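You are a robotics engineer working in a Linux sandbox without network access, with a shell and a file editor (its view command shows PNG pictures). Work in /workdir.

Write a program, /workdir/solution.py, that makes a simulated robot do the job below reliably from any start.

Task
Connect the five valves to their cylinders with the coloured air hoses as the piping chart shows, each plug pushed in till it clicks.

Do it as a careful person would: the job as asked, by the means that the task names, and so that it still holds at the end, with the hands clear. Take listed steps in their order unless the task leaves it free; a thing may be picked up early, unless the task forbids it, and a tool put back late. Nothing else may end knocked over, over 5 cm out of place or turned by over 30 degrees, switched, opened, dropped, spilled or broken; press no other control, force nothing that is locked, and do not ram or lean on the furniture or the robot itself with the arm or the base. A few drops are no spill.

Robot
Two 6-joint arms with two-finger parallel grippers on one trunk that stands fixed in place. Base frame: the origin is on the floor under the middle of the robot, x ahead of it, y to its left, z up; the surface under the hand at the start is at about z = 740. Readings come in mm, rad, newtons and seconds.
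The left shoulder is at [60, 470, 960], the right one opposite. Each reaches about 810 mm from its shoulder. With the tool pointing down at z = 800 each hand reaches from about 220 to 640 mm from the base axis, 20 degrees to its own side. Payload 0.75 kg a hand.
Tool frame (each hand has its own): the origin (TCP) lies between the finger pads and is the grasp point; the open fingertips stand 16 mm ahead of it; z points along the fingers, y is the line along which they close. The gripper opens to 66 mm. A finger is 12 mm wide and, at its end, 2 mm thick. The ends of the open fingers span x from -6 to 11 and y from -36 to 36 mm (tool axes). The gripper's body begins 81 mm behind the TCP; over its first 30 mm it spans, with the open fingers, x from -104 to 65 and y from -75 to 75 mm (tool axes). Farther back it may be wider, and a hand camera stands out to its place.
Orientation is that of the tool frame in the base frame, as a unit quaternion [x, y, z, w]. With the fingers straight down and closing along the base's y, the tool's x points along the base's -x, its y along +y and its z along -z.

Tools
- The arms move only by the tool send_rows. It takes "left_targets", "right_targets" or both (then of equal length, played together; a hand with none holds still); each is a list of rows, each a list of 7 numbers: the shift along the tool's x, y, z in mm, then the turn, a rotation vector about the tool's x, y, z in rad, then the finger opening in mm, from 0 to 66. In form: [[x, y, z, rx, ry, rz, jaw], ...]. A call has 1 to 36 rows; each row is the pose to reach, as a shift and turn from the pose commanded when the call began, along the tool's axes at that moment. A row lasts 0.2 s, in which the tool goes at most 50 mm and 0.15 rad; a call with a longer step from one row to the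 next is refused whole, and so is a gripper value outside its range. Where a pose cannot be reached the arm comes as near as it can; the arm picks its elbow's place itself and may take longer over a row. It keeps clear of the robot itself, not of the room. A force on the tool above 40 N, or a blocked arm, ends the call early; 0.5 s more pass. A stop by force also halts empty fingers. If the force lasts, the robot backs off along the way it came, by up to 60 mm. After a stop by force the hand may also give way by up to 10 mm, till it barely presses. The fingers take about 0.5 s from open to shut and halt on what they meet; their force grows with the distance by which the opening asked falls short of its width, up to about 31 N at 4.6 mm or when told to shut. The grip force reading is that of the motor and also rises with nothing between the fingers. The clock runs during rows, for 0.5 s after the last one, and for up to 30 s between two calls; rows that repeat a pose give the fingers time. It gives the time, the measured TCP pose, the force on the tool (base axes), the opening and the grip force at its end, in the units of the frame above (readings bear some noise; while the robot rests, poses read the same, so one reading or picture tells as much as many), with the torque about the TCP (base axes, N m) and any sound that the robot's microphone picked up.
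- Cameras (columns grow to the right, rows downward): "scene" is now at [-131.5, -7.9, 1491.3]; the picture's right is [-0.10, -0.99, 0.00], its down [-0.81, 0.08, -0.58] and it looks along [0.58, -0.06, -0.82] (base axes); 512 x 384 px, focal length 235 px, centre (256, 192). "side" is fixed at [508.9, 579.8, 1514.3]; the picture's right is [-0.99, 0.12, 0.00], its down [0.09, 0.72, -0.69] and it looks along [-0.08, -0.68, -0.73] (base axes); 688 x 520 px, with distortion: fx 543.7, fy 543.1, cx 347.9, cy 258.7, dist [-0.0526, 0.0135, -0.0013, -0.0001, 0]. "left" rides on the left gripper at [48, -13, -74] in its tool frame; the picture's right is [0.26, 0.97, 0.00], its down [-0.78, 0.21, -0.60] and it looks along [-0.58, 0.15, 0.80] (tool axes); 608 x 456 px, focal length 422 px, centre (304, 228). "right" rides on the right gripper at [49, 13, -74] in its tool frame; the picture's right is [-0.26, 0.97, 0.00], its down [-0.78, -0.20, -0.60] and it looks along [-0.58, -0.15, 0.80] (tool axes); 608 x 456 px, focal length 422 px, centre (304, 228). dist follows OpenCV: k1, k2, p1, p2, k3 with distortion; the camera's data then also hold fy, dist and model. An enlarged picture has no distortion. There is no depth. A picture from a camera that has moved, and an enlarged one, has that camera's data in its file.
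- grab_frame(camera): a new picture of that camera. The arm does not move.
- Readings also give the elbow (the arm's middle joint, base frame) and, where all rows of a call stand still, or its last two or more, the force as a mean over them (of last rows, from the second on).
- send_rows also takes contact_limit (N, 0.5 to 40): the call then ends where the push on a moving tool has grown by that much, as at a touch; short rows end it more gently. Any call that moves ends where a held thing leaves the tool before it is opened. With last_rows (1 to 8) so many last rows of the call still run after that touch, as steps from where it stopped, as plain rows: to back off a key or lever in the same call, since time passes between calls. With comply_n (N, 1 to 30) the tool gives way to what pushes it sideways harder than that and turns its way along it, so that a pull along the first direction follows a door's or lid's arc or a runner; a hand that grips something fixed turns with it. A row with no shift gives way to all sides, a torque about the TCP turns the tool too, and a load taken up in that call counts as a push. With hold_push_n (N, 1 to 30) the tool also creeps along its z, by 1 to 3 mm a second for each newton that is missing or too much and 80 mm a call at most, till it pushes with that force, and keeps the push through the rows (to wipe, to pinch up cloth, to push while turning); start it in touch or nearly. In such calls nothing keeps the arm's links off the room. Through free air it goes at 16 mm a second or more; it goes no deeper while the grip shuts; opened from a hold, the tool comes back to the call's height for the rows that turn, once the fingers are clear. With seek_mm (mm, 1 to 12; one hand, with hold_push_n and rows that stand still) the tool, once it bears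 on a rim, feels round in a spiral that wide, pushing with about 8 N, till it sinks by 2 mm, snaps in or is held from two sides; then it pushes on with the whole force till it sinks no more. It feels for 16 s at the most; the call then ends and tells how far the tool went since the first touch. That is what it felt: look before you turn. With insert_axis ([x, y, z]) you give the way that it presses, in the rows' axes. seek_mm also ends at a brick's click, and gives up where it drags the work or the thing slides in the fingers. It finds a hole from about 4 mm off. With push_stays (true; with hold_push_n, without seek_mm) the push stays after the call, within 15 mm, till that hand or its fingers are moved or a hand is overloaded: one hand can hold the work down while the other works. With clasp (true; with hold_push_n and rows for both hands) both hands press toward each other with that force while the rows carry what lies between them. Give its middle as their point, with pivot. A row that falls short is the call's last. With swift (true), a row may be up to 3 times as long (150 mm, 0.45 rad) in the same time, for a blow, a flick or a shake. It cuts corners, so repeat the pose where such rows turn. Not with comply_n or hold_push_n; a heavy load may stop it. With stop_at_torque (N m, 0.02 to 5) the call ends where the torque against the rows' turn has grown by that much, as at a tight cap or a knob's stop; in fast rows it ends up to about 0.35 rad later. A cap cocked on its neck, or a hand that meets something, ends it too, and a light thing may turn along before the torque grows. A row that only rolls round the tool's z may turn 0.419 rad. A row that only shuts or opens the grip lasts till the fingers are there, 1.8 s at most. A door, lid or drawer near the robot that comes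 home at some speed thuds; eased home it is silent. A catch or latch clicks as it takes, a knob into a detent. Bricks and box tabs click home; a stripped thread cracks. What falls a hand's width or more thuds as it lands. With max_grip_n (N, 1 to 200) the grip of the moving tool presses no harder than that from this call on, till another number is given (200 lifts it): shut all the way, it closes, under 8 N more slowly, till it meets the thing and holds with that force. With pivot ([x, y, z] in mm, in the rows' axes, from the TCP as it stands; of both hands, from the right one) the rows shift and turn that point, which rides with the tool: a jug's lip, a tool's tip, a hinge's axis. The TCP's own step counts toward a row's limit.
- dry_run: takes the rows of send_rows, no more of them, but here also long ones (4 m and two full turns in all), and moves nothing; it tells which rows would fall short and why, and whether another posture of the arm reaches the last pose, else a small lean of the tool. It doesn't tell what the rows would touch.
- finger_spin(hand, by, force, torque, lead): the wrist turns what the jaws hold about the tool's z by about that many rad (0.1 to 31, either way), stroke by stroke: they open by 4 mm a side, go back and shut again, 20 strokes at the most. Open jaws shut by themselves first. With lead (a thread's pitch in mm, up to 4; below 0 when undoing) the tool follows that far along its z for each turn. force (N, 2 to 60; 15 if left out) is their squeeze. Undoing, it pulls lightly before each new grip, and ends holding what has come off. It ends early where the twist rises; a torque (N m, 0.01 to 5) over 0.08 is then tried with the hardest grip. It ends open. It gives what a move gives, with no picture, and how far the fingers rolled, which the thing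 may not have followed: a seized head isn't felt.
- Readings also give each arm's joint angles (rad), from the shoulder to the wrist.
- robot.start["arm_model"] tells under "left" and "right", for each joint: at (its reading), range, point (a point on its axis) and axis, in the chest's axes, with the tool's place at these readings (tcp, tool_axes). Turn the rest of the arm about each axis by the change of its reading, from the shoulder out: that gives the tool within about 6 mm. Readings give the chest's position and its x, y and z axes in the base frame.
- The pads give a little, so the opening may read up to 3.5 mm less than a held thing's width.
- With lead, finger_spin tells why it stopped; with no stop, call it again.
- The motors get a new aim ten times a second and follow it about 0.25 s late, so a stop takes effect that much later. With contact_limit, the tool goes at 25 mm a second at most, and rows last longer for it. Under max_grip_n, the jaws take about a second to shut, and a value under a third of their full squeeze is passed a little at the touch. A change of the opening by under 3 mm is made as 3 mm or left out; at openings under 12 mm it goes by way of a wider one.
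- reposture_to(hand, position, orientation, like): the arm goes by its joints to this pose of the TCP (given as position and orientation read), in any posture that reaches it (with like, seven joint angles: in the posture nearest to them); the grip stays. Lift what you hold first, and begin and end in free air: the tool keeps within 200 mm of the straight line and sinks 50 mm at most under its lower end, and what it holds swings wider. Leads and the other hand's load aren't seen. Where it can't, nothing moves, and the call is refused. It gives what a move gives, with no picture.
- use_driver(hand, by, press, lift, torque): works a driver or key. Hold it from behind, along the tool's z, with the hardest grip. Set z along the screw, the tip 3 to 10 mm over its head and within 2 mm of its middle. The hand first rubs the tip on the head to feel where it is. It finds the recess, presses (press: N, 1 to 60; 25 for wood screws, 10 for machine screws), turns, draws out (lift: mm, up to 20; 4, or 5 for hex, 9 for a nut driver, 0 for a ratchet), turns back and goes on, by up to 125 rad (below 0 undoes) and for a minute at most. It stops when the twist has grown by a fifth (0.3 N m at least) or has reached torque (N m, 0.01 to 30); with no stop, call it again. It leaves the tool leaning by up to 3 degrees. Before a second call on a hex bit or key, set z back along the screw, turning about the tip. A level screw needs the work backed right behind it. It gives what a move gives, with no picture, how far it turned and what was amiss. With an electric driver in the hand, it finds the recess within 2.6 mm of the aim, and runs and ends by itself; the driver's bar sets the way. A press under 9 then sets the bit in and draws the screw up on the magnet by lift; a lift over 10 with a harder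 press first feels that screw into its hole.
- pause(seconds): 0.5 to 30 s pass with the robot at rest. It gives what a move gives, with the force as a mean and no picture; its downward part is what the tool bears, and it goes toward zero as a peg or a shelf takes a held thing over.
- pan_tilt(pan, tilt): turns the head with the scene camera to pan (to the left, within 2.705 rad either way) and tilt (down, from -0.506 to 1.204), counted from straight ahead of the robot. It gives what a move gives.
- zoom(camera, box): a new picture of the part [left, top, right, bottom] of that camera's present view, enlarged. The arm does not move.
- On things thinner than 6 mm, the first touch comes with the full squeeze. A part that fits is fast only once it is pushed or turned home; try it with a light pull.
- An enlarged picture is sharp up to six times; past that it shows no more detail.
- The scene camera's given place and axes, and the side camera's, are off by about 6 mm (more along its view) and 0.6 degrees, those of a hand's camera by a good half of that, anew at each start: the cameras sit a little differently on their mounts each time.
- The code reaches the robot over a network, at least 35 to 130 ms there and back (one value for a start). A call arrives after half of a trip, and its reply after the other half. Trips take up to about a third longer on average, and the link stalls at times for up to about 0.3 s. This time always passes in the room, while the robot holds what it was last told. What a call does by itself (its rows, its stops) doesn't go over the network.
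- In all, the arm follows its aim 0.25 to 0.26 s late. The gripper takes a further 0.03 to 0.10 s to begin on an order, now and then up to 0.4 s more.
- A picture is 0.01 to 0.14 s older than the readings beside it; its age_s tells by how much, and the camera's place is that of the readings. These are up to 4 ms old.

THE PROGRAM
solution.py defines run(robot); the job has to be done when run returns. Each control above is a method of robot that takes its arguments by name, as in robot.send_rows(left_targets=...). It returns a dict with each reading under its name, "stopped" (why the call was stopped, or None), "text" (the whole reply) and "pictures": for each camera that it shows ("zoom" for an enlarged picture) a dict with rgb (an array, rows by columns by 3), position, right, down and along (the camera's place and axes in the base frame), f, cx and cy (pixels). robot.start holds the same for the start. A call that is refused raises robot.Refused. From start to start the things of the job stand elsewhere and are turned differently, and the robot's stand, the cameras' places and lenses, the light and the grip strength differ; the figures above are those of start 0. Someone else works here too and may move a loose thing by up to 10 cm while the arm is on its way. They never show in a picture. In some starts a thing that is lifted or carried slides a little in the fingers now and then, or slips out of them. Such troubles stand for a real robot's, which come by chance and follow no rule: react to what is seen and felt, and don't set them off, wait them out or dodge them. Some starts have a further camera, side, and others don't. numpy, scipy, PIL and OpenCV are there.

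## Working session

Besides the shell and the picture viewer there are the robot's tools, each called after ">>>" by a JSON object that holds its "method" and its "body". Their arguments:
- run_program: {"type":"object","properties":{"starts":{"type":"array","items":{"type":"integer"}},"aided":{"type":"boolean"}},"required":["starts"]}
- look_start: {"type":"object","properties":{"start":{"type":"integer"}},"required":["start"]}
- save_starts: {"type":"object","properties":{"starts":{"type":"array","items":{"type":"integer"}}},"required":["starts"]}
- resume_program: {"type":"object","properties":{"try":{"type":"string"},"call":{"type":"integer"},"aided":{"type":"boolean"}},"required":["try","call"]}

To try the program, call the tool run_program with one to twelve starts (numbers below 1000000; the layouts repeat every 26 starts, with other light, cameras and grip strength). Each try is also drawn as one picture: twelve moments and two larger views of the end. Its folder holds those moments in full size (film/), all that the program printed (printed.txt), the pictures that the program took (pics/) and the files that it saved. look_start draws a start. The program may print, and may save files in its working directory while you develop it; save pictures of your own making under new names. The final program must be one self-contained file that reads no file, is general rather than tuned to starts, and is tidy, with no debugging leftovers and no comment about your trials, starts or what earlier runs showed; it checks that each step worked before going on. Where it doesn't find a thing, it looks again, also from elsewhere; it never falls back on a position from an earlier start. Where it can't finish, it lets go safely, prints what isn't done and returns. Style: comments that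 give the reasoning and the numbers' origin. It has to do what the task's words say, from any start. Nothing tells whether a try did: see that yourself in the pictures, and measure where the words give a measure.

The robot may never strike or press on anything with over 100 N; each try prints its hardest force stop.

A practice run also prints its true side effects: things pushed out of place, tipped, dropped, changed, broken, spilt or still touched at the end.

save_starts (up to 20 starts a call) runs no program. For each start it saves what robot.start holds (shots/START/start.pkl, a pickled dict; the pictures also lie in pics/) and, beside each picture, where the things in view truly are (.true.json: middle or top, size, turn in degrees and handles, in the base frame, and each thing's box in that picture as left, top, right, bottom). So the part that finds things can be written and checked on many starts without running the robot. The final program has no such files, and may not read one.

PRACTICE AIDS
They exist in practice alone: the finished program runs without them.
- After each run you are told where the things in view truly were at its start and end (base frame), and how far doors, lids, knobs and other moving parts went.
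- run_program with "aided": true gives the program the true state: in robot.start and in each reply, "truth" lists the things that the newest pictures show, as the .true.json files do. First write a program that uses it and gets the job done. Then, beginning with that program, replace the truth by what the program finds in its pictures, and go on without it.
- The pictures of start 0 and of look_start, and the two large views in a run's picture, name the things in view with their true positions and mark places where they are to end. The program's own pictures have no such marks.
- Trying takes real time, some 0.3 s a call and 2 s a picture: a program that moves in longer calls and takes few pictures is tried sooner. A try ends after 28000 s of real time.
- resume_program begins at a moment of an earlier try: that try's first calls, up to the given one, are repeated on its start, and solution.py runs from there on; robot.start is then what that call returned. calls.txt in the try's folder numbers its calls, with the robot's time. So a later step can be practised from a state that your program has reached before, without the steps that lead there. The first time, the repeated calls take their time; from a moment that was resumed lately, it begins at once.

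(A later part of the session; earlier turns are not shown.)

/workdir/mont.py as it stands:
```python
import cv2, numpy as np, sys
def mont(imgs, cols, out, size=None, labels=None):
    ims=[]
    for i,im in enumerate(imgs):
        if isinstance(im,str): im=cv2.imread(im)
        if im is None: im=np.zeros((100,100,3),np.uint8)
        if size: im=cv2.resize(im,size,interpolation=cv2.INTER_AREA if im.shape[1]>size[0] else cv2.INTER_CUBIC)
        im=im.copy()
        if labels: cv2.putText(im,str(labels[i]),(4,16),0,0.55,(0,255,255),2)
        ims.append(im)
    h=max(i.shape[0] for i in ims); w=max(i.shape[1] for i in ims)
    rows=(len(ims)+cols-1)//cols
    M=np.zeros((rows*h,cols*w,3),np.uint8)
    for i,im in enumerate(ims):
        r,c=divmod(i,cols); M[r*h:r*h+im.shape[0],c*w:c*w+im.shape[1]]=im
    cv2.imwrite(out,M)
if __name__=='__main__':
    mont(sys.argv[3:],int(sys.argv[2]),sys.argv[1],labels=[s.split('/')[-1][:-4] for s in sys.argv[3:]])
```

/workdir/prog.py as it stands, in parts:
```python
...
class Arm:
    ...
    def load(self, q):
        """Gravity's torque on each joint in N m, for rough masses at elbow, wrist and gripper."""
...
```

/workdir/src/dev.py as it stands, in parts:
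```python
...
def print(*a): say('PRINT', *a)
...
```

```bash
cd /workdir && cat src/p5_hand.py
```

```text
# ---------------------------------------------------------------- one arm with its camera

# The joints' springs (N m per rad, shoulder to wrist), from how far they yield to a known push.
STIFFNESS = np.array([69., 240, 240, 23, 100, 9])
# How far the true arm may lie from the motors' reading: joint zeros (degrees), sag of the two weak
# wrist joints (rad per N m), the rack's place as the head camera gave it, and the tool's seat.
DOUBT = np.r_[np.array([1, .5, .4, 3.5, 2, 2.5]) * DEG, .02, .015,
              8, 6, 3, np.array([.1, .1, .4]) * DEG, 1, 1, 1.5, np.full(3, .35 * DEG)]


class Setback(Exception):
    """A step did not work out; the job goes on from a new look at the bench."""


class Link:
    """The robot's controls. A refusal becomes a Setback, and a click counts whichever call reports it."""

    def __init__(self, robot):
        self.robot, self.start, self.clicks = robot, robot.start, 0

    def __getattr__(self, control):
        def call(**arguments):
            try:
                reply = getattr(self.robot, control)(**arguments)
            except self.robot.Refused as refusal:
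                raise Setback(str(refusal))
            self.clicks += any(sound in str(reply.get('heard')) for sound in ('snap', 'click'))
            return reply
        return call


def tool_turn(yaw, lean, roll=0.):
    """The tool pointing down, leant forward, rolled about that forward line and turned to a heading."""
    return spin(Z, yaw) @ spin(X, roll) @ spin(Y, -lean) @ np.diag([-1., 1, -1])


class Hand:
    """Moves one arm in the rack's frame, allowing for its slack, its sag and its false readings."""

    def __init__(self, robot, side):
        self.robot, self.side = robot, side
        self.sign = 1 if side == 'left' else -1
        self.arm = Arm(robot.start, side)
        self.read(robot.start)
        self.aim, self.jaw = self.q.copy(), 66.
        self.rack = np.eye(4)
        self.mount = None  # tool to camera
        self.held, self.clarity = None, 0  # a held plug's pose in the tool's frame, and how well it showed
        self.errors, self.sightings = np.zeros(len(DOUBT)), []
        self.forget()

    def read(self, reply):
        self.reply = reply
        self.q = np.array(reply[self.side + '_joint angles'], float)[Arm.JOINTS]
        # The angles come rounded to a milliradian, which is 0.7 mm; the tool's place is read finer.
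        at = self.arm.pose(self.q)[:3, 3]
        self.q[:3] += np.linalg.solve(self.arm.jacobian(self.q, at)[:3, :3], reply[self.side + '_position'] - at)
        self.gap, self.force = reply[self.side + '_finger_gap'], reply[self.side + '_wrist_force']

    # ---- where the tool truly is

    def modelled(self, q, errors, load):
        true = q + errors[:6] + np.r_[0, 0, 0, errors[6:8], 0] * load
        return inverse(self.rack @ nudge(errors[8:14])) @ self.arm.pose(true) @ nudge(errors[14:])

    def pose(self, q=None):
        q = self.q if q is None else q
        return inverse(self.fix) @ self.modelled(q, self.errors, self.arm.load(q))

    def angles(self, T):
        """The readings at which the tool has a pose; None out of reach."""
        e = self.errors
        q = self.arm.angles(self.rack @ nudge(e[8:14]) @ self.fix @ T @ inverse(nudge(e[14:])))
        return None if q is None else q - e[:6] - np.r_[0, 0, 0, e[6:8], 0] * self.arm.load(q - e[:6])

    def room(self, T):
        return self.arm.room(self.angles(T))

    def forget(self):
        """Drops the correction that held near the last place sighted."""
        self.fix, self.fix_cov, self.sighted_at = np.eye(4), spread(2.5, .6), None

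    # ---- looking

    def look(self):
        return grab(self.robot, self.side)

    def hide_fingers(self, view, sides=(-1, 1), grow=4):
        for side in sides:
            view.hide(apply(self.mount, finger_hull(self.gap, side)), grow)

    def to_camera(self):
        return self.mount @ inverse(self.pose())

    def find_mount(self, views):
        """Places the camera on the gripper by the open fingers' outline; it is 2 to 4 mm off as given."""
        read = frame(Rotation.from_quat(self.reply[self.side + '_orientation']).as_matrix(),
                     self.reply[self.side + '_position'])
        given, edges = inverse(views[-1].pose) @ read, finger_edges(self.gap)
        matchers, fits = [Matcher(view, 44, 2) for view in views], []
        # At a wrong distance a rib of one finger passes for its outline, so each distance is tried.
        for farther in range(-8, 17, 2):
            scores = sum(matcher.scores(edges, shifted(given, farther * Z)) for matcher in matchers)
            shift = matchers[0].shifts.reshape(-1, 2)[scores.argmax()] * 95 / views[0].f  # the tips are 95 mm away
            fits.append(Fit(views, lambda eye: edges, lambda x: nudge(x) @ given, spread([3, 3, 4], .35),
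                            [12, 8, 5, 3, 2], np.r_[shift, farther, 0, 0, 0]))
        fit = max(fits, key=lambda fit: fit.share)
        self.mount = fit.pose
        return fit.share > .75

    def sight_rack(self, view, y, wide=0):
        """Corrects the pose by the rack round the place y; `wide` (pixels) first searches that far."""
        at, T, here = frame(p=y * Y), self.to_camera(), self.pose()
        if wide:
            matcher, edges = Matcher(view, wide, 2), rack_edges(inverse(T)[:3, 3])
            rolled = [frame(spin(Z, roll)) @ T for roll in np.arange(-8, 9, 1.6) * DEG * wide / 80]
            (_, (du, dv)), T = max(((matcher.best(edges, T), T) for T in rolled), key=lambda match: match[0][0])
            T = nudge([0, 0, 0, -dv / view.f, du / view.f, 0]) @ T
            prior, reaches = spread(12, 3), [14, 10, 7, 5, 3, 2, 2]
        elif self.sighted_at is None:
            prior, reaches = self.fix_cov, [12, 8, 5, 3, 2, 2]
        else:
            # The readings hold to about a fiftieth of the way gone since.
            gone = np.linalg.norm(here[:3, 3] - self.sighted_at)
            prior, reaches = self.fix_cov + spread(.3 + gone / 50, .08 + gone / 300), [6, 4, 2, 2]
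        fit = Fit([view], rack_edges, lambda x: T @ at @ nudge(x) @ inverse(at), prior, reaches)
        if fit.share < .6 or fit.count < 25:
            return None
        self.fix = self.modelled(self.q, self.errors, self.arm.load(self.q)) @ inverse(self.mount) @ fit.pose
        self.fix_cov, self.sighted_at = fit.cov, self.pose()[:3, 3]
        # The arm's model is good to about 0.7 mm and 0.15 degrees at best.
        weight = np.linalg.inv(np.linalg.cholesky(
            np.linalg.inv(fit.info + np.linalg.inv(spread(30, 10))) + spread(.7, .15)))
        return self.q.copy(), self.arm.load(self.q), inverse(at) @ inverse(fit.pose) @ self.mount, at, weight

    def learn(self, sighting):
        """Fits the arm's errors to all the sightings of the rack so far."""
        self.sightings.append(sighting)

        def misses(u):
            return np.concatenate([u] + [weight @ numbers(seen @ inverse(self.modelled(q, u * DOUBT, load)) @ at)
                                         for q, load, seen, at, weight in self.sightings])

        self.errors = DOUBT * least_squares(misses, self.errors / DOUBT, loss='soft_l1', f_scale=2, max_nfev=8).x
        self.forget()

    # ---- moving

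    def slack(self, q):
        """The aim's lead over each joint as it moves down and up: sag under load, and friction.

        The friction is taken at four fifths of its size, so that a reversal errs on the short side.
        """
        load = self.arm.load(q)
        sag = -np.array([0, 2.15, 1.8, 10, 5.8, 0]) * load
        friction = np.array([2, 4.8, 2.7, 3.3, 4.3, 3.5]) + np.array([0, 1, 1.5, 6, 0, 0]) * abs(load)
        return (sag - .8 * friction) / 1000, (sag + .8 * friction) / 1000

    def send(self, aims):
        """Sends the motors through joint aims; raises Setback if the robot stops short."""
        aims = list(aims) + [aims[-1]]
        for first in range(0, len(aims), 36):
            origin = inverse(self.arm.pose(self.aim))
            rows = [[*map(float, numbers(origin @ self.arm.pose(aim))), float(self.jaw)] for aim in aims[first:first + 36]]
            self.read(self.robot.send_rows(**{self.side + '_targets': rows}))
            self.aim = aims[first:first + 36][-1]
            if self.reply['stopped']:
                self.aim = self.q + np.mean(self.slack(self.q), 0)
                raise Setback(self.reply['stopped'])

    def follow(self, route, pace=1.):
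        """Moves freely through joint angles, leading each joint by its slack in the way that it turns."""
        aims, q, lead = [], self.q, self.aim - self.q
        for goal in route:
            low, high = self.slack(goal)
            still = np.array([.3, .3, .3, 1.5, 1, 3]) / 1000  # turns that shift the tool by 0.2 mm or less
            lead = np.where(goal - q > still, high, np.where(goal - q < -still, low, np.clip(lead, low, high)))
            last = aims[-1] if aims else self.aim
            step = numbers(inverse(self.arm.pose(last)) @ self.arm.pose(goal + lead))
            count = int(max(np.linalg.norm(step[:3]) / 40, np.linalg.norm(step[3:]) / .12,
                            abs(goal + lead - last).max() / .15) / pace) + 1
            aims += [last + (goal + lead - last) * (i + 1) / count for i in range(count)]
            q = goal
        self.send(aims)
        self.aim = self.q + np.clip(self.aim - self.q, *self.slack(self.q))

    def step_to(self, T, pace=.5):
        """A short move through free air."""
        q = self.angles(T)
        if self.arm.room(q) < -.02:
            raise Setback('out of reach')
        self.follow([q], pace)

    def glide(self, shift):
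        """Shifts the aim without turning it.

        Small turns reach the motors in jumps of some 10 mrad, which throw the tool about by 2 mm;
        plain shifts that keep their direction are followed to 0.3 mm.
        """
        aim = self.arm.angles(shifted(self.arm.pose(self.aim), self.rack[:3, :3] @ shift))
        if self.arm.room(aim) < -.1:
            raise Setback('out of reach')
        self.send([aim])

    def sink(self, point, heights):
        """Glides down to heights over a point; what it meets on the way, it bears on with 13 N at most.

        Friction alone reads up to 6 N, and in touch the arm gives a millimetre for every 3 N.
        """
        for height in heights:
            shift, load = point + height * Z - self.pose()[:3, 3], self.force[2]
            if load > 6.5:
                shift = np.r_[shift[:2] * (load < 12), max(shift[2], (load - 13) / 3)]
            self.glide(shift)

    def press(self, T, lead, force, at):
        """Aims at a pose, plus the slack `lead`, plus what the joints' springs need for a force at a point."""
        q = self.angles(T)
        if q is None:
            raise Setback('out of reach')
        J = self.arm.jacobian(q, apply(self.arm.pose(q) @ inverse(T), at))
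        yields = J[:3].T @ self.rack[:3, :3] / 1000 / STIFFNESS[:, None]  # rad per N along the rack's axes
        # The robot counts as blocked once its weak waist lags by 0.13 rad. A side force, which the bore
        # bears, keeps the waist under that.
        waist = yields[0] @ force
        force = force - (waist - np.clip(waist, -.11, .11)) / yields[0, 1] * Y
        aim = q + lead + yields @ force
        count = int(abs(aim - self.aim).max() / .04) + 2
        self.send([self.aim + (aim - self.aim) * (i + 1) / count for i in range(count)])

    def relax(self):
        """Takes off whatever force the aim holds."""
        rest = self.q + np.mean(self.slack(self.q), 0)
        self.send([self.aim + (rest - self.aim) * share for share in (.34, .67, 1)])

    def set_jaw(self, opening):
        self.jaw = opening
        self.send([self.aim] * 2)

    def reposture(self, T):
        """Lets the robot find its own way to a pose of the base frame."""
        self.read(self.robot.reposture_to(hand=self.side, position=[float(v) for v in T[:3, 3]],
                                          orientation=Rotation.from_matrix(T[:3, :3]).as_quat().tolist()))
        self.aim = self.arm.angles(T)
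```

View /workdir/v/a.png

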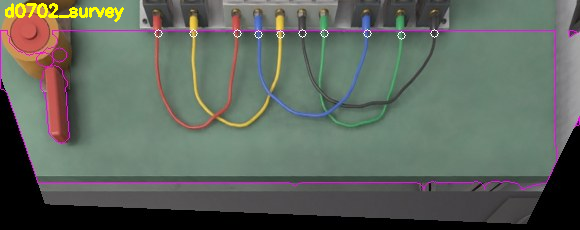

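```bash
cd /workdir && cat src/dev.py | sed -n 1,60p; cat t26.py; cat t15.py
```

```text
# ================= DEV LOGGING (not part of the final program)
import pickle, time, traceback, os
np.set_printoptions(precision=1, suppress=True, linewidth=220)
LOG = []; T0 = time.time(); STATE = dict(n=0, truth=None, t=0, k=0, out=[])
def say(*a):
    STATE['out'].append('[%d %.0fs] ' % (STATE['n'], STATE['t']) + ' '.join(str(x) for x in a))
class Spy:
    def __init__(s, robot): s.r = robot; s.start = robot.start; s.Refused = robot.Refused
    def __getattr__(s, name):
        def call(**k):
            r = getattr(s.r, name)(**k); STATE['n'] += 1; STATE['t'] = r.get('time_s', STATE['t'])
            if r.get('truth'): STATE['truth'] = r['truth']
            if r['stopped']: say('STOPPED', r['stopped'][:200])
            for l in r['text'].split('\n'):
                if 'heard' in l: say(l)
            return r
        return call
def _img(view, k=1):
    im = (255 * (np.clip(view.rgb[..., ::-1], 0, 255) / 255.) ** .7).astype('uint8')
    return cv2.resize(im, None, fx=k, fy=k, interpolation=cv2.INTER_CUBIC)
def _draw(view, model, T, im, k=1):
    E, uv, n, sc = project_edges(view, model(inverse(T)[:3, 3]), T)
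    if len(E):
        d, f = find_edges(view, E, uv, n, 2); good = f & (abs(d) < 2.5 * np.hypot(E[ACCURACY] * sc, .25))
        for p, g in zip(uv, good): cv2.circle(im, tuple(int(v * 16) for v in p * k - .5), 12, (255, 255, 0) if g else (0, 0, 255), -1, cv2.LINE_AA, 4)
def _save(tag, im, flip=True):
    im = np.ascontiguousarray(im[::-1, ::-1]) if flip else im
    cv2.imwrite('d%04d_%s.jpg' % (STATE['n'], tag), im, [1, 88])
def _patch(owner, name, after=None, before=None):
    old = getattr(owner, name) if owner else globals()[name]
    def new(*a, **k):
        if before: before(*a, **k)
        out = old(*a, **k)
        if after: after(out, *a, **k)
        return out
    setattr(owner, name, new) if owner else globals().__setitem__(name, new)
def _true(colour, near, hand):
    best = None
    for t in STATE['truth'] or []:
        if t['name'] == colour + ' hose plug':
            p = apply(inverse(hand.rack @ nudge(hand.errors[8:14])), t['centre'])
            if best is None or np.linalg.norm(p - near) < np.linalg.norm(best - near): best = p
    return None if best is None else best - near
_lastfit = {}
def _fit_plug(fit, view, colour, T, prior, search=True):
    _lastfit['plug'] = (view, colour, fit, view.hidden.copy())
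    if search: say('    search share %.2f x' % fit.share, fit.x[:3], fit.x[3:] / DEG)
    LOG.append(dict(kind='plugfit', n=STATE['n'], colour=colour, T=T, prior=prior, search=search, pose=fit.pose, share=fit.share, f=view.f))
_patch(None, 'fit_plug', _fit_plug)
def _plugpic(im=None, T=None):
    view, colour, fit, hidden = _lastfit['plug']; h, view.hidden = view.hidden, hidden
    im = _img(view) if im is None else im
    _draw(view, lambda e: plug_edges(e, colour), fit.pose if T is None else T, im); view.hidden = h
    return im
def _desc(T): return '%s yaw %.0f pitch %.1f' % (T[:3, 3], heading(T) / DEG, np.arcsin(T[2, 0]) / DEG)
_old_spot = Job.spot
def _spot(hand, step, expected, doubt):
    plug = _old_spot(hand, step, expected, doubt)
import pickle,numpy as np,re,sys
np.set_printoptions(precision=1,suppress=True,linewidth=200)
for run in sys.argv[1:]:
    D=pickle.load(open(run+'/log.pkl','rb'));M=[l for l in D['log'] if l['kind']=='move']
    T=[(int(m.group(1)),m.group(2)) for m in re.finditer(r'\[(\d+) \d+s\] TAKE (.*)',open(run+'/dev.txt').read())]
    for n,t in T[:14]:
        ms=[m for m in M if n<m['n']<=n+12][:9]
        print(n,t[:12],re.search(r'lean \S+ roll \S+',t).group(),' '.join('%.1f/%.0f/%.0f'%(m['pose'][2,3]+39.3,m['gap'],m['F'][2]) for m in ms[2:]))
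from t13 import *
run=sys.argv[1];a,b=map(int,sys.argv[2:4]);D=pickle.load(open(run+'/log.pkl','rb'))
for l in D['log']:
    if l['kind']=='move' and a<=l['n']<=b:
        T=l['pose'];print(l['n'],l['side'],T[:3,3].round(0),'z',T[:3,2].round(2),'x',T[:3,0].round(2),'q',l['q'].round(2),'gap',l['gap'],'F',l['F'])
```

```bash
cd /workdir && sed -n 60,122p src/dev.py | grep -n "move" ; cat > t30.py <<'E'
from t13 import *
np.set_printoptions(precision=1,suppress=True,linewidth=200)
for arg in sys.argv[1:]:
    run,a,b=arg.split(':');D=pickle.load(open('runs/'+run+'/log.pkl','rb'));print(run)
    for l in D['log']:
        if l['kind']=='move' and int(a)<=l['n']<=int(b):
            T=l['pose'];print(l['n'],l['side'][0],T[:3,3]+[0,0,39.3],'q',' '.join('%.3f'%v for v in l['q']),'aim-q',(1000*(l['aim']-l['q'])).round(0) if 'aim' in l else '','gap',l['gap'],'F',l['F'])
E
python3 t30.py 028_start15:432:440 028_start15:448:456 028_start15:464:472 028_start24:456:464 028_start21:428:436 028_start20:431:440
```

```text
3:    else: say(' spot', _desc(plug), 'moved', plug[:3, 3] - expected[:3, 3])
32:    LOG.append(dict(kind='move', n=STATE['n'], side=hand.side, q=hand.q, aim=hand.aim, pose=hand.pose(), gap=hand.gap, F=hand.reply[hand.side + '_wrist_force']))
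028_start15
432 r [-170.7 -354.7   35.3] q 0.635 0.520 2.142 -0.789 1.002 2.597 aim-q [-3. -2.  1.  3.  3.  1.] gap 27.3 F [0.9, 2.5, 2.4]
434 r [-168.  -363.5   27.3] q 0.608 0.539 2.150 -0.820 0.974 2.609 aim-q [-4. -7.  4.  2. -2. -1.] gap 27.3 F [1.1, 1.7, 3.1]
435 r [-169.2 -364.    20.4] q 0.607 0.559 2.151 -0.829 0.960 2.630 aim-q [ -1. -10.   4.   1.  -1.  -3.] gap 27.3 F [1.5, 1.0, 2.2]
436 r [-169.7 -364.7   16.7] q 0.606 0.570 2.151 -0.836 0.953 2.637 aim-q [-0. -9.  3.  1. -2.  0.] gap 27.3 F [-1.4, 1.7, 6.3]
437 r [-169.5 -364.6   16.5] q 0.609 0.572 2.151 -0.841 0.955 2.637 aim-q [ -2.   1.   0.   2. -10.   9.] gap 27.8 F [-4.1, 1.0, 17.2]
439 r [-171.2 -364.5   16.7] q 0.613 0.572 2.153 -0.838 0.960 2.634 aim-q [ -0. -13.  -3.  -2.   2.   0.] gap 13.2 F [-0.3, -1.3, 0.3]
440 r [-171.6 -364.6   16.7] q 0.612 0.572 2.153 -0.834 0.960 2.632 aim-q [  1. -13.  -3.  -6.   2.   2.] gap 27.0 F [-1.4, -0.2, 3.0]
028_start15
448 r [-174.8 -360.1   35.6] q 0.459 0.380 2.209 -0.522 0.757 2.279 aim-q [ -8.  -3. -11.   2.   0.  -7.] gap 27.3 F [-0.9, -0.7, 3.9]
450 r [-173.4 -368.3   27.8] q 0.429 0.397 2.219 -0.539 0.719 2.269 aim-q [  0.  -3.  -3.   0.   2. -10.] gap 27.3 F [1.1, 0.3, 3.0]
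451 r [-174.8 -368.8   21.2] q 0.428 0.418 2.220 -0.548 0.707 2.276 aim-q [ 3. -5. -6.  0. -0.  5.] gap 27.3 F [-2.1, -0.3, 2.0]
452 r [-175.4 -369.    17. ] q 0.429 0.431 2.219 -0.555 0.700 2.283 aim-q [  4.  -2. -13.   3.  -0.   6.] gap 27.0 F [-5.1, -1.5, 4.8]
453 r [-174.9 -368.8   16.8] q 0.431 0.435 2.215 -0.557 0.705 2.286 aim-q [  4.  11. -20.   2.  -9.   8.] gap 25.9 F [-13.7, -4.0, 22.5]
455 r [-172.3 -367.7   16.9] q 0.431 0.438 2.207 -0.559 0.705 2.285 aim-q [  1. -12.  -4.  -2.   3.   0.] gap 13.8 F [1.9, 1.2, 0.1]
456 r [-171.7 -367.3   16.7] q 0.431 0.438 2.207 -0.562 0.702 2.288 aim-q [  1. -13.  -4.   1.   6.  -3.] gap 27.0 F [2.5, 2.0, 0.6]
028_start15
464 r [-176.1 -354.5   35.2] q 0.637 0.524 2.131 -0.745 1.025 2.601 aim-q [-6. -8.  1.  2. -1. -1.] gap 26.7 F [0.4, 1.5, 3.7]
466 r [-173.3 -366.7   27.3] q 0.600 0.540 2.145 -0.778 0.991 2.611 aim-q [ 2. -9.  3. -1. -5.  3.] gap 26.7 F [0.7, 1.3, 2.9]
467 r [-175.  -366.    21.3] q 0.602 0.555 2.146 -0.780 0.977 2.628 aim-q [ 6. -6. -5. -1.  5. -1.] gap 26.7 F [1.5, 1.3, 2.9]
468 r [-176.5 -367.    17. ] q 0.603 0.569 2.146 -0.784 0.974 2.634 aim-q [  6.  -4. -13.   0.   3.   0.] gap 26.7 F [-5.6, -2.5, 6.5]
469 r [-176.  -366.7   16.7] q 0.606 0.577 2.138 -0.784 0.986 2.642 aim-q [  4.   4. -20.   1.  -9.  -6.] gap 25.4 F [-12.1, -4.8, 20.4]
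470 r [-173.9 -365.8   16.6] q 0.605 0.581 2.130 -0.784 0.988 2.637 aim-q [  5.   1. -12.   1. -11.  -1.] gap 13.5 F [-7.9, -2.7, 16.1]
471 r [-175.2 -367.5   59.8] q 0.605 0.446 2.152 -0.730 1.068 2.534 aim-q [  2. -27.  -4.   7.   7.  -9.] gap 13.5 F [4.5, 2.9, -6.1]
028_start24
456 r [-201.1 -314.9   37.8] q 0.733 0.576 1.987 -0.518 1.178 2.719 aim-q [-3. -4.  1. -1.  2.  5.] gap 27.3 F [1.2, 1.3, 2.0]
458 r [-201.6 -325.4   29.1] q 0.713 0.587 2.016 -0.541 1.138 2.731 aim-q [-4. -6.  2.  0. -0.  3.] gap 27.3 F [1.7, 2.0, 3.5]
459 r [-202.9 -326.8   22.1] q 0.712 0.603 2.020 -0.546 1.119 2.749 aim-q [ 0. -7. -2.  2.  4. -5.] gap 27.3 F [0.8, 1.5, 2.9]
460 r [-204.1 -327.8   18.5] q 0.713 0.616 2.019 -0.548 1.117 2.752 aim-q [ 1. -6. -7.  3.  0. -3.] gap 27.4 F [-2.7, -2.3, 5.5]
461 r [-203.8 -327.7   18.3] q 0.716 0.621 2.015 -0.552 1.124 2.751 aim-q [ -1.   5. -15.   7.  -9.   0.] gap 27.8 F [-7.5, -3.2, 18.8]
463 r [-203.8 -327.5   18.5] q 0.718 0.622 2.013 -0.553 1.127 2.749 aim-q [  0. -14.  -4.  -2.   3.   0.] gap 13.3 F [-1.0, 0.2, 0.3]
464 r [-204.  -327.5   18.5] q 0.718 0.622 2.014 -0.552 1.127 2.749 aim-q [  0. -14.  -4.  -3.   3.   0.] gap 27.1 F [-1.4, -1.2, 1.3]
028_start21
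428 r [-170.7 -360.6   35.9] q 0.531 0.396 2.188 -0.677 0.756 2.222 aim-q [  1.  -7.   5. -16.  -5.  14.] gap 27.3 F [0.8, 0.1, 4.0]
430 r [-168.9 -366.8   28.3] q 0.517 0.417 2.197 -0.716 0.728 2.253 aim-q [-1. -6. -1. -1.  1. -0.] gap 27.3 F [0.5, 1.4, 4.0]
431 r [-169.6 -367.5   23.5] q 0.517 0.431 2.198 -0.728 0.717 2.269 aim-q [ 1. -3. -5.  1.  1. -0.] gap 27.3 F [1.6, 2.0, 3.1]
432 r [-170.8 -368.1   18.4] q 0.518 0.448 2.198 -0.737 0.710 2.286 aim-q [  2.  -0. -11.   0.  -1.  -2.] gap 27.0 F [-2.6, -0.8, 6.1]
433 r [-170.  -368.2   18.1] q 0.520 0.452 2.195 -0.744 0.714 2.293 aim-q [  2.  13. -19.   4.  -8.  -2.] gap 26.3 F [-10.9, -3.9, 22.1]
435 r [-169.2 -367.5   18.3] q 0.521 0.453 2.190 -0.740 0.717 2.290 aim-q [ -1. -14.  -3.  -4.  -4.   2.] gap 13.5 F [-2.7, -1.5, -0.7]
436 r [-168.4 -367.6   18.6] q 0.520 0.453 2.190 -0.745 0.716 2.299 aim-q [ -0. -13.  -3.   1.  -3.  -7.] gap 26.5 F [2.6, 1.5, -0.5]
028_start20
431 r [-172.2 -159.6   40.8] q 0.810 0.577 1.891 -0.581 1.098 2.498 aim-q [ -4. -31.  -1.  -3.  -4.  -5.] gap 26.9 F [4.8, 6.3, -5.2]
433 r [-167.6 -169.3   35. ] q 0.783 0.578 1.914 -0.602 1.058 2.505 aim-q [-2. -2. -2. -2.  2.  4.] gap 26.9 F [0.5, 0.9, 3.6]
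434 r [-168.2 -170.2   27.8] q 0.782 0.596 1.915 -0.607 1.044 2.517 aim-q [-0. -7. -1. -3.  0.  3.] gap 26.9 F [0.9, 1.9, 2.9]
435 r [-169.  -171.1   22.5] q 0.782 0.609 1.917 -0.611 1.033 2.525 aim-q [ 1. -6. -6. -2.  3.  3.] gap 26.9 F [-2.1, 0.6, 4.1]
436 r [-170.2 -171.8   19. ] q 0.783 0.619 1.917 -0.611 1.031 2.529 aim-q [  2.  -4. -14.  -3.   3.   2.] gap 26.9 F [-4.2, -3.5, 5.1]
439 r [-170.4 -171.8   18.9] q 0.783 0.621 1.914 -0.609 1.035 2.531 aim-q [  0. -15.  -5.  -0.   2.  -6.] gap 26.4 F [-0.1, 0.0, -0.4]
440 r [-180.6 -172.9   61.1] q 0.802 0.497 1.952 -0.576 1.119 2.485 aim-q [  2. -33.   0.   6.   7.  -6.] gap 26.4 F [4.9, 4.2, -6.3]
```

```bash
cd /workdir && awk -F'[][ ]' '$2>=572 && $2<=712' runs/028_start20/dev.txt | grep -v search | cut -c1-230; python3 mont.py v/a.png 3 $(ls runs/028_start20/d*_survey.jpg | tail -12)
```

```text
[572 881s] TAKE right black LIFT [-174.9 -374.5  -31.3] yaw -77 pitch 0.0 lean 40 roll 0   crowd 0.00 cost -176
[574 887s]  spot [-172.2 -378.3  -34.8] yaw -77 pitch 2.7 moved [ 2.7 -3.8 -3.5]
[576 889s]  spot [-172.4 -376.3  -33.2] yaw -77 pitch 1.9 moved [-0.2  2.   1.6]
[582 896s]  took gap 13.7 held [ 5.9  0.  11. ] lean 40.5 skew -0.0
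[582 896s] PLUG black LIFT -16.0 far None
[583 896s]  felt held [ 7.3 -0.2  7. ] lean 41.6 skew -0.2 share 0.62
[583 896s] PRINT Setback with the black hose for LIFT: no clear way
[584 898s] LAY [-172.4 -376.3  -33.2] yaw -77 pitch 1.9 
[585 900s]   carried [-174.1 -374.2   -4. ] err [-0.5 -2.   0.2] F [1.7 1.4 3.3]
[594 912s] TAKE right black LIFT [-175.2 -375.1  -31.3] yaw -77 pitch 0.0 lean 20 roll 0   crowd 0.00 cost -124
[596 917s]  spot [-173.6 -374.   -34.2] yaw -77 pitch 2.3 moved [ 1.6  1.1 -2.9]
[598 919s]  spot [-173.9 -372.8  -33.1] yaw -77 pitch 2.5 moved [-0.3  1.2  1.1]
[604 926s]  took gap 13.7 held [ 5.  0. 11.] lean 20.5 skew -0.0
[604 926s] LAY [-115.  -335.1  -31.3] yaw -77 pitch 0.0 
[605 929s]   carried [-113.5 -335.4   -1. ] err [ 1.5 -0.9  2.7] F [1.2 1.7 3.6]
[614 939s] TAKE right black LIFT [-115.7 -340.3  -31.3] yaw -55 pitch 0.0 lean 40 roll 0   crowd 0.00 cost -176
[616 945s]  spot [-112.8 -341.8  -34.9] yaw -55 pitch 2.3 moved [ 2.9 -1.5 -3.6]
[618 947s]  spot [-113.2 -340.9  -33.4] yaw -55 pitch 2.1 moved [-0.4  0.9  1.5]
[624 954s]  took gap 13.2 held [ 6.4  0.  10.7] lean 40.6 skew -0.0
[624 954s] PLUG black LIFT -16.0 far None
[625 954s]  felt held [ 8.2 -0.1  6.6] lean 42.5 skew -0.4 share 0.80
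[626 960s]   carried [ -85.  -295.7    2.8] err [-0.6 -0.7  0.8] F [-2.9 -0.6  4.5]
[627 960s]   align tip [-62.   -1.5   3. ] dir -0.1 0.3 held [ 8.1 -0.1  6.6] lean 42.3 skew -0.6 share 0.77 rack True fix [-0.6  0.9  0.1] [ 0.1 -0.1  0. ]
[628 965s] STOPPED stopped in row 23 (right hand): the force on the tool passed its limit at 44 N (the readings are from after the stop); the commanded pose is now the measured one
[628 965s] PRINT Setback with the black hose for LIFT: stopped in row 23 (right hand): the force on the tool passed its limit at 44 N (the readings are from after the stop); the commanded pose is now the measured one
[629 966s]      tip [-176.1  -65.8  -44.8] dir -15.3 -36.6 f  F [-0.2  0.5  1.6] lag [  0 -11  -3   0   0  -2]
[629 966s] LAY [-113.2 -340.9  -33.4] yaw -55 pitch 2.1 
[630 973s]   carried [-118.2 -338.5   -6.6] err [-1.9 -1.8 -1.8] F [-3.9 -2.   4.7]
[639 985s] TAKE right black LIFT [-113.9 -343.5  -31.3] yaw -33 pitch 0.0 lean 40 roll 0   crowd 0.00 cost -63
[641 991s]  spot [-112.  -343.2  -33.4] yaw -34 pitch 1.4 moved [ 1.9  0.3 -2.1]
[643 993s]  spot [-111.6 -343.5  -33. ] yaw -34 pitch 1.7 moved [ 0.4 -0.3  0.4]
[649 1001s]  took gap 14.2 held [ 5.7  0.  10.3] lean 40.2 skew 0.0
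[649 1001s] LAY [-167.  -263.5  -31.3] yaw -33 pitch 0.0 
[650 1004s]   carried [-168.8 -265.3   -2.9] err [-0.9 -2.3  0.5] F [-0.7 -1.3  3.4]
[659 1016s] TAKE right black LIFT [-260.5 -328.4  -31.3] yaw -72 pitch 0.0 lean 40 roll -12   crowd 0.00 cost -64
[661 1021s]  spot [-257.8 -332.1  -33.7] yaw -73 pitch 2.2 moved [ 2.7 -3.7 -2.4]
[663 1024s]  spot [-258.8 -331.7  -32.4] yaw -73 pitch 2.0 moved [-0.9  0.4  1.2]
[671 1033s]  took gap 13.2 held [ 6.1  0.  12.2] lean 40.7 skew -0.0
[671 1033s] PLUG black LIFT -16.0 far None
[672 1033s]  felt held [ 8.4 -0.3  8.5] lean 40.2 skew 0.4 share 0.54
[672 1033s] PRINT Setback with the black hose for LIFT: no clear way
[673 1035s] LAY [-258.8 -331.7  -32.4] yaw -73 pitch 2.0 
[674 1037s]   carried [-260.2 -328.1   -3.6] err [ 0.4 -1.1  0.2] F [-1.6 -0.6  2. ]
[683 1049s] TAKE right black LIFT [-261.5 -328.   -31.3] yaw -70 pitch 0.0 lean 20 roll 0 back  crowd 0.00 cost 32
[685 1055s]  spot [-260.7 -324.2  -32.5] yaw -72 pitch -1.2 moved [ 0.8  3.8 -1.2]
[687 1057s]  spot [-260.9 -324.5  -31.6] yaw -72 pitch -1.4 moved [-0.2 -0.3  0.9]
[693 1065s]  took gap 14.2 held [4.2 0.  9.6] lean -159.9 skew -0.0
[693 1065s] LAY [-167.  -288.   -31.3] yaw -70 pitch 0.0 
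[694 1068s]   carried [-166.5 -290.    -1. ] err [ 0.3 -1.5  1. ] F [ 1.2 -0.1  3.7]
[703 1078s] TAKE right black LIFT [-205.8 -326.6  -31.3] yaw -53 pitch 0.0 lean 40 roll 0   crowd 0.00 cost 27
[705 1084s]  spot [-203.4 -328.2  -32.8] yaw -54 pitch 1.8 moved [ 2.4 -1.7 -1.5]
[707 1087s]  spot [-203.4 -328.8  -32.8] yaw -53 pitch 2.1 moved [-0.  -0.5  0.1]
```

View /workdir/v/a.png

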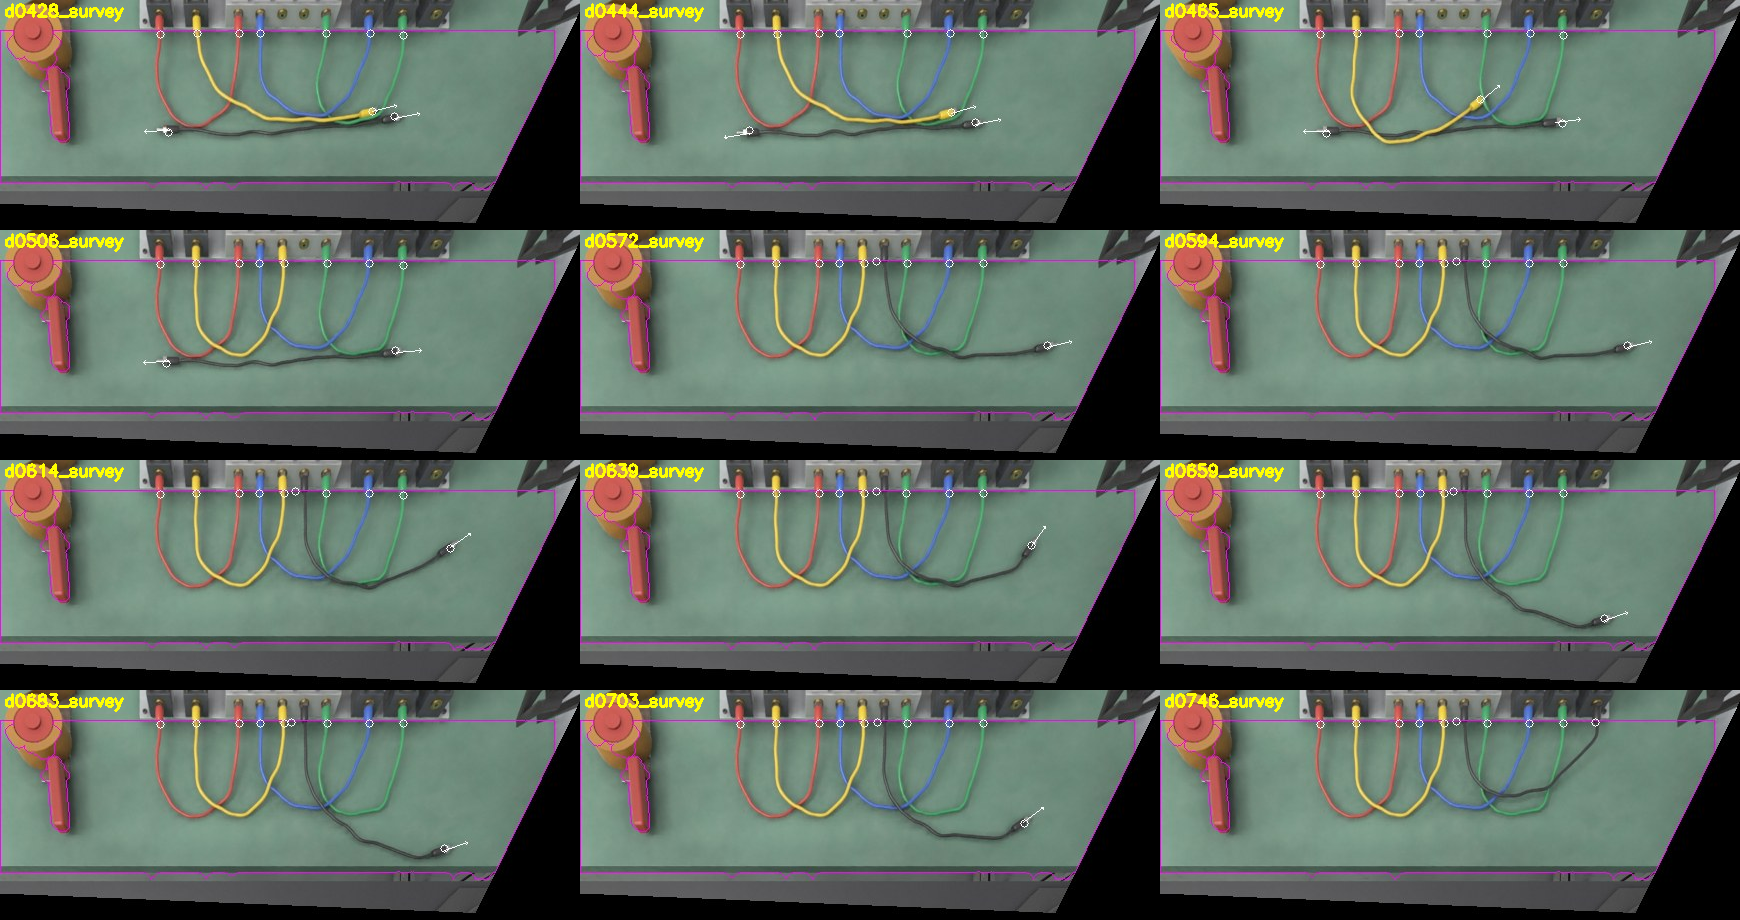

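```bash
cd /workdir && python3 t30.py 028_start20:582:584 028_start20:624:630 028_start20:671:673 028_start20:712:728 | cut -c1-150; cat src/p1_geometry.py | sed -n '/^class Arm/,$p'; cat t13.py
```

```text
028_start20
582 r [-175.8 -365.6   61.3] q 0.372 0.361 2.336 -1.030 0.897 2.553 aim-q [  4. -23.   1.  -7.   9.   7.] gap 13.7 F [5.0, 1.6, -6.4]
584 r [-176.  -365.8   61.5] q 0.372 0.360 2.337 -1.031 0.897 2.557 aim-q [  0. -11.  -5.  -1.   2.  -4.] gap 13.7 F [0.9, 0.3, -1.5]
028_start20
624 r [-116.5 -330.7   60.3] q 0.401 0.392 2.280 -1.286 0.764 2.452 aim-q [  3. -31.   8.  -0.   9.  -1.] gap 13.2 F [5.4, 1.6, -6.1]
626 r [ -91.5 -292.7   52.1] q 0.332 0.379 2.432 -2.236 0.545 2.374 aim-q [  1.   0. -12.   2.   6.  -3.] gap 13.2 F [-2.9, -0.6, 4.5]
629 r [-191.9 -351.8   19.2] q 0.200 0.346 2.383 -0.731 0.536 0.833 aim-q [  0. -11.  -3.   0.   0.  -2.] gap 13.4 F [-0.2, 0.5, 1.6]
630 r [-121.7 -333.2   43.1] q 0.398 0.438 2.296 -1.339 0.740 2.524 aim-q [  3.  -5. -17.   6.   7.   2.] gap 13.2 F [-3.9, -2.0, 4.7]
028_start20
671 r [-260.9 -320.7   63.7] q 0.657 0.328 2.443 -0.757 1.026 2.461 aim-q [  2. -25.   2.   4.   4.  -2.] gap 13.2 F [3.5, 3.0, -6.4]
673 r [-260.8 -321.8   63.7] q 0.652 0.327 2.444 -0.757 1.026 2.461 aim-q [  5. -10.  -3.  -2.   3.   0.] gap 13.2 F [2.5, 2.0, -2.5]
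028_start20
712 r [-209.9 -320.1   18.3] q 0.603 0.460 2.547 -1.457 0.750 2.943 aim-q [ 6. -3. -3. -3. -4.  4.] gap 14.2 F [-4.7, -3.1, 10.5]
713 r [-208.6 -319.1   62.7] q 0.604 0.260 2.566 -1.281 0.787 2.690 aim-q [  1. -21.   4.   9.   7.  -6.] gap 14.2 F [3.8, 1.5, -6.7]
715 r [ -92.6 -294.5   50.1] q 0.261 0.353 2.441 -2.417 0.436 2.585 aim-q [ 3. -7.  1.  1.  9. -1.] gap 13.9 F [0.8, 0.8, 3.7]
717 r [ -75.4 -293.4   49.4] q 0.256 0.381 2.380 -2.368 0.412 2.525 aim-q [ -6.  -5.  -8. -18.  -6.  12.] gap 13.9 F [-5.4, -0.4, 2.6]
718 r [ -64.3 -293.1   49.1] q 0.245 0.398 2.341 -2.358 0.393 2.506 aim-q [  0.  -5. -10.  12.  -1. -15.] gap 13.9 F [-4.7, 0.4, 3.1]
719 r [ -55.1 -293.2   49.6] q 0.237 0.410 2.309 -2.346 0.379 2.482 aim-q [  1.  -4. -12.  24.  -3. -24.] gap 13.9 F [-5.6, -0.8, 2.6]
720 r [ -49.2 -293.6   48.8] q 0.230 0.422 2.287 -2.335 0.368 2.464 aim-q [  2.  -4. -15.  31.  -4. -30.] gap 13.9 F [-4.6, -1.5, 3.1]
722 r [ -41.4 -293.3   49.6] q 0.227 0.429 2.258 -2.300 0.353 2.423 aim-q [  3.  -3. -13.  27.  -1. -26.] gap 13.9 F [-5.8, -1.3, 2.8]
723 r [ -37.7 -292.9   48.9] q 0.225 0.438 2.244 -2.290 0.349 2.410 aim-q [  2.  -4. -13.  29.  -3. -27.] gap 13.9 F [-5.8, 0.0, 2.4]
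725 r [ -34.8 -293.1   49.1] q 0.223 0.440 2.231 -2.272 0.340 2.391 aim-q [  2.  -3. -15.  29.  -1. -29.] gap 13.9 F [-5.7, -0.8, 3.0]
726 r [ -31.1 -293.    49.1] q 0.220 0.447 2.218 -2.264 0.335 2.377 aim-q [  3.  -4. -14.  34.  -2. -31.] gap 13.9 F [-5.7, -0.3, 1.9]
727 r [ -28.4 -293.4   50.1] q 0.218 0.448 2.208 -2.248 0.330 2.360 aim-q [  3.  -3. -11.  26.  -0. -25.] gap 13.9 F [-5.5, -0.6, 2.8]
728 r [ -27.  -293.4   50. ] q 0.216 0.449 2.199 -2.217 0.318 2.327 aim-q [  3.  -5. -13.  14.   9. -14.] gap 13.9 F [-8.2, -0.2, 0.8]
class Arm:
    """Kinematics of one arm as its motors see it, in the base frame."""

    JOINTS = [0, 1, 3, 4, 5, 6]  # the readings hold a seventh angle that never moves

    def __init__(self, start, side):
        model = start['arm_model'][side]
        chest = frame(np.array(start['chest axes'], float).T, start['chest position'])
        pick = lambda name: np.array(model[name], float)[self.JOINTS]
        self.at, self.range = pick('at'), pick('range')
        self.points = apply(chest, pick('point'))
        self.axes = np.array([unit(chest[:3, :3] @ a) for a in pick('axis')])
        self.tool = chest @ frame(nearest_rotation(np.array(model['tool_axes']).T), model['tcp'])
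        self.wrist = apply(inverse(self.tool), self.points[4])

    def chain(self, q):
        """The tool's pose, and a point and the direction of each joint's axis."""
        R, t, points, axes = np.eye(3), np.zeros(3), [], []
        for axis, point, angle in zip(self.axes, self.points, q - self.at):
            points.append(R @ point + t)
            axes.append(R @ axis)
            turn = spin(axis, angle)
            t, R = t + R @ (point - turn @ point), R @ turn
        return frame(R, t) @ self.tool, np.array(points), np.array(axes)

    def pose(self, q):
        return self.chain(q)[0]

    def jacobian(self, q, at):
        """Shift of a point on the tool (rows 0-2) and turn (rows 3-5) per radian of each joint."""
        _, points, axes = self.chain(q)
        return np.vstack([np.cross(axes, at - points).T, axes.T])

    def load(self, q):
        """Gravity's torque on each joint in N m, for rough masses at elbow, wrist and gripper."""
        T, points, axes = self.chain(q)
        weights = ((2, points[2], 7.), (3, points[4], 7.), (6, apply(T, [-10, 0, -120]), 8.))
        torque = np.zeros(6)
        for carriers, place, newtons in weights:
            torque[:carriers] += (np.cross(place - points, -newtons * Z) * axes).sum(1)[:carriers]
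        return torque / 1000

    def angles(self, T):
        """Joint angles for a tool pose, elbow up and wrist bent down; None beyond the arm's length."""
        a, at = self.axes, self.at
        shoulder, elbow, wrist = self.points[[1, 2, 4]]
        goal = apply(T, self.wrist) - shoulder
        upper, fore = elbow - shoulder, wrist - elbow
        bend = (goal @ goal - upper @ upper - fore @ fore) / (2 * np.sqrt((upper @ upper) * (fore @ fore)))
        if abs(bend) > 1:
            return None
        d = np.zeros(6)
        d[0] = angle_about(a[0], wrist - shoulder, goal)
        bent = angle_about(a[2], upper, fore)
        d[2] = np.sign(bent) * np.arccos(bend) - bent
        R0, R2 = spin(a[0], d[0]), spin(a[2], d[2])
        d[1] = angle_about(a[1], upper + R2 @ fore, R0.T @ goal)
        rest = (R0 @ spin(a[1], d[1]) @ R2).T @ T[:3, :3] @ self.tool[:3, :3].T
        along = rest @ a[5]
        tip, tipped = np.arccos(np.clip(a[3] @ along, -1, 1)), angle_about(a[4], a[3], a[5])
        d[4] = max(wrap(at[4] + k * tip - tipped) for k in (1, -1)) - at[4]
        R4 = spin(a[4], d[4])
        d[3] = angle_about(a[3], R4 @ a[5], along)
        d[5] = angle_about(a[5], a[4], (spin(a[3], d[3]) @ R4).T @ rest @ a[4])
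        return wrap(at + d)

    def room(self, q):
        """Radians to the nearest joint limit, or to the straight wrist at which the arm sticks."""
        if q is None:
            return -1.
        return min((q - self.range[:, 0]).min(), (self.range[:, 1] - q).min(), q[4] - .2)
from t12 import *
import sys,prog
def mkjob(run,D):
    class R: start=pickle.load(open('shots/%d/start.pkl'%(int(run.split('start')[1])%26),'rb'));Refused=Exception
    j=Job(R);j.colours=D['colours']
    for h,d in zip(j.hands,D['hands']): h.rack,h.mount,h.errors=d['rack'],d['mount'],d['errors']
    return j
def desc(s):
    d=lambda T:'%s %.0f'%(np.round(T[:2,3]),heading(T)/DEG)
    return s and '%s %s %s cost %.0f %s lean %.0f roll %.0f %s %s %s'%(s.colour,PORTS[s.port],s.hand.side,s.cost,d(s.handle),s.grip.lean/DEG,s.grip.roll/DEG,'back'*s.grip.backward,'BARE'*bool(s.bare),('' if s.far is None else 'far %s'%s.far[:2]) if s.place is None else '-> '+d(s.place)+' SWING'*bool(s.via))
def setup(run,n,views,cam,D):
    j=mkjob(run,D);j.survey=S=Survey(views,cam);j.seated={p for p,c in enumerate(D['colours']) if S.shows_plug(p,c)}
    for p in list(j.seated):
        l=S.lines[D['colours'][p]]
        if not len(l) or np.linalg.norm(l[[0,-1],:2]-(0,PORT_Y[p]),axis=1).min()>35: j.seated.discard(p)
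    return j
if __name__=='__main__':
    run=sys.argv[1];want=list(map(int,sys.argv[2:]))
    for n,views,cam,D in surveys(run):
        if want and n not in want: continue
        j=setup(run,n,views,cam,D)
        if want:
            old=j.step_for
            def spy(goal,ends,extra=0):
                s=old(goal,ends,extra);print('     ',goal.colour,PORTS[goal.port],[(round(w[0]),w[1].side[0]) for w in goal.ways],'|',desc(s));return s
            j.step_for=spy
        t=time.time();s=j.next_step();print(n,desc(s),'%.1fs'%(time.time()-t))
```

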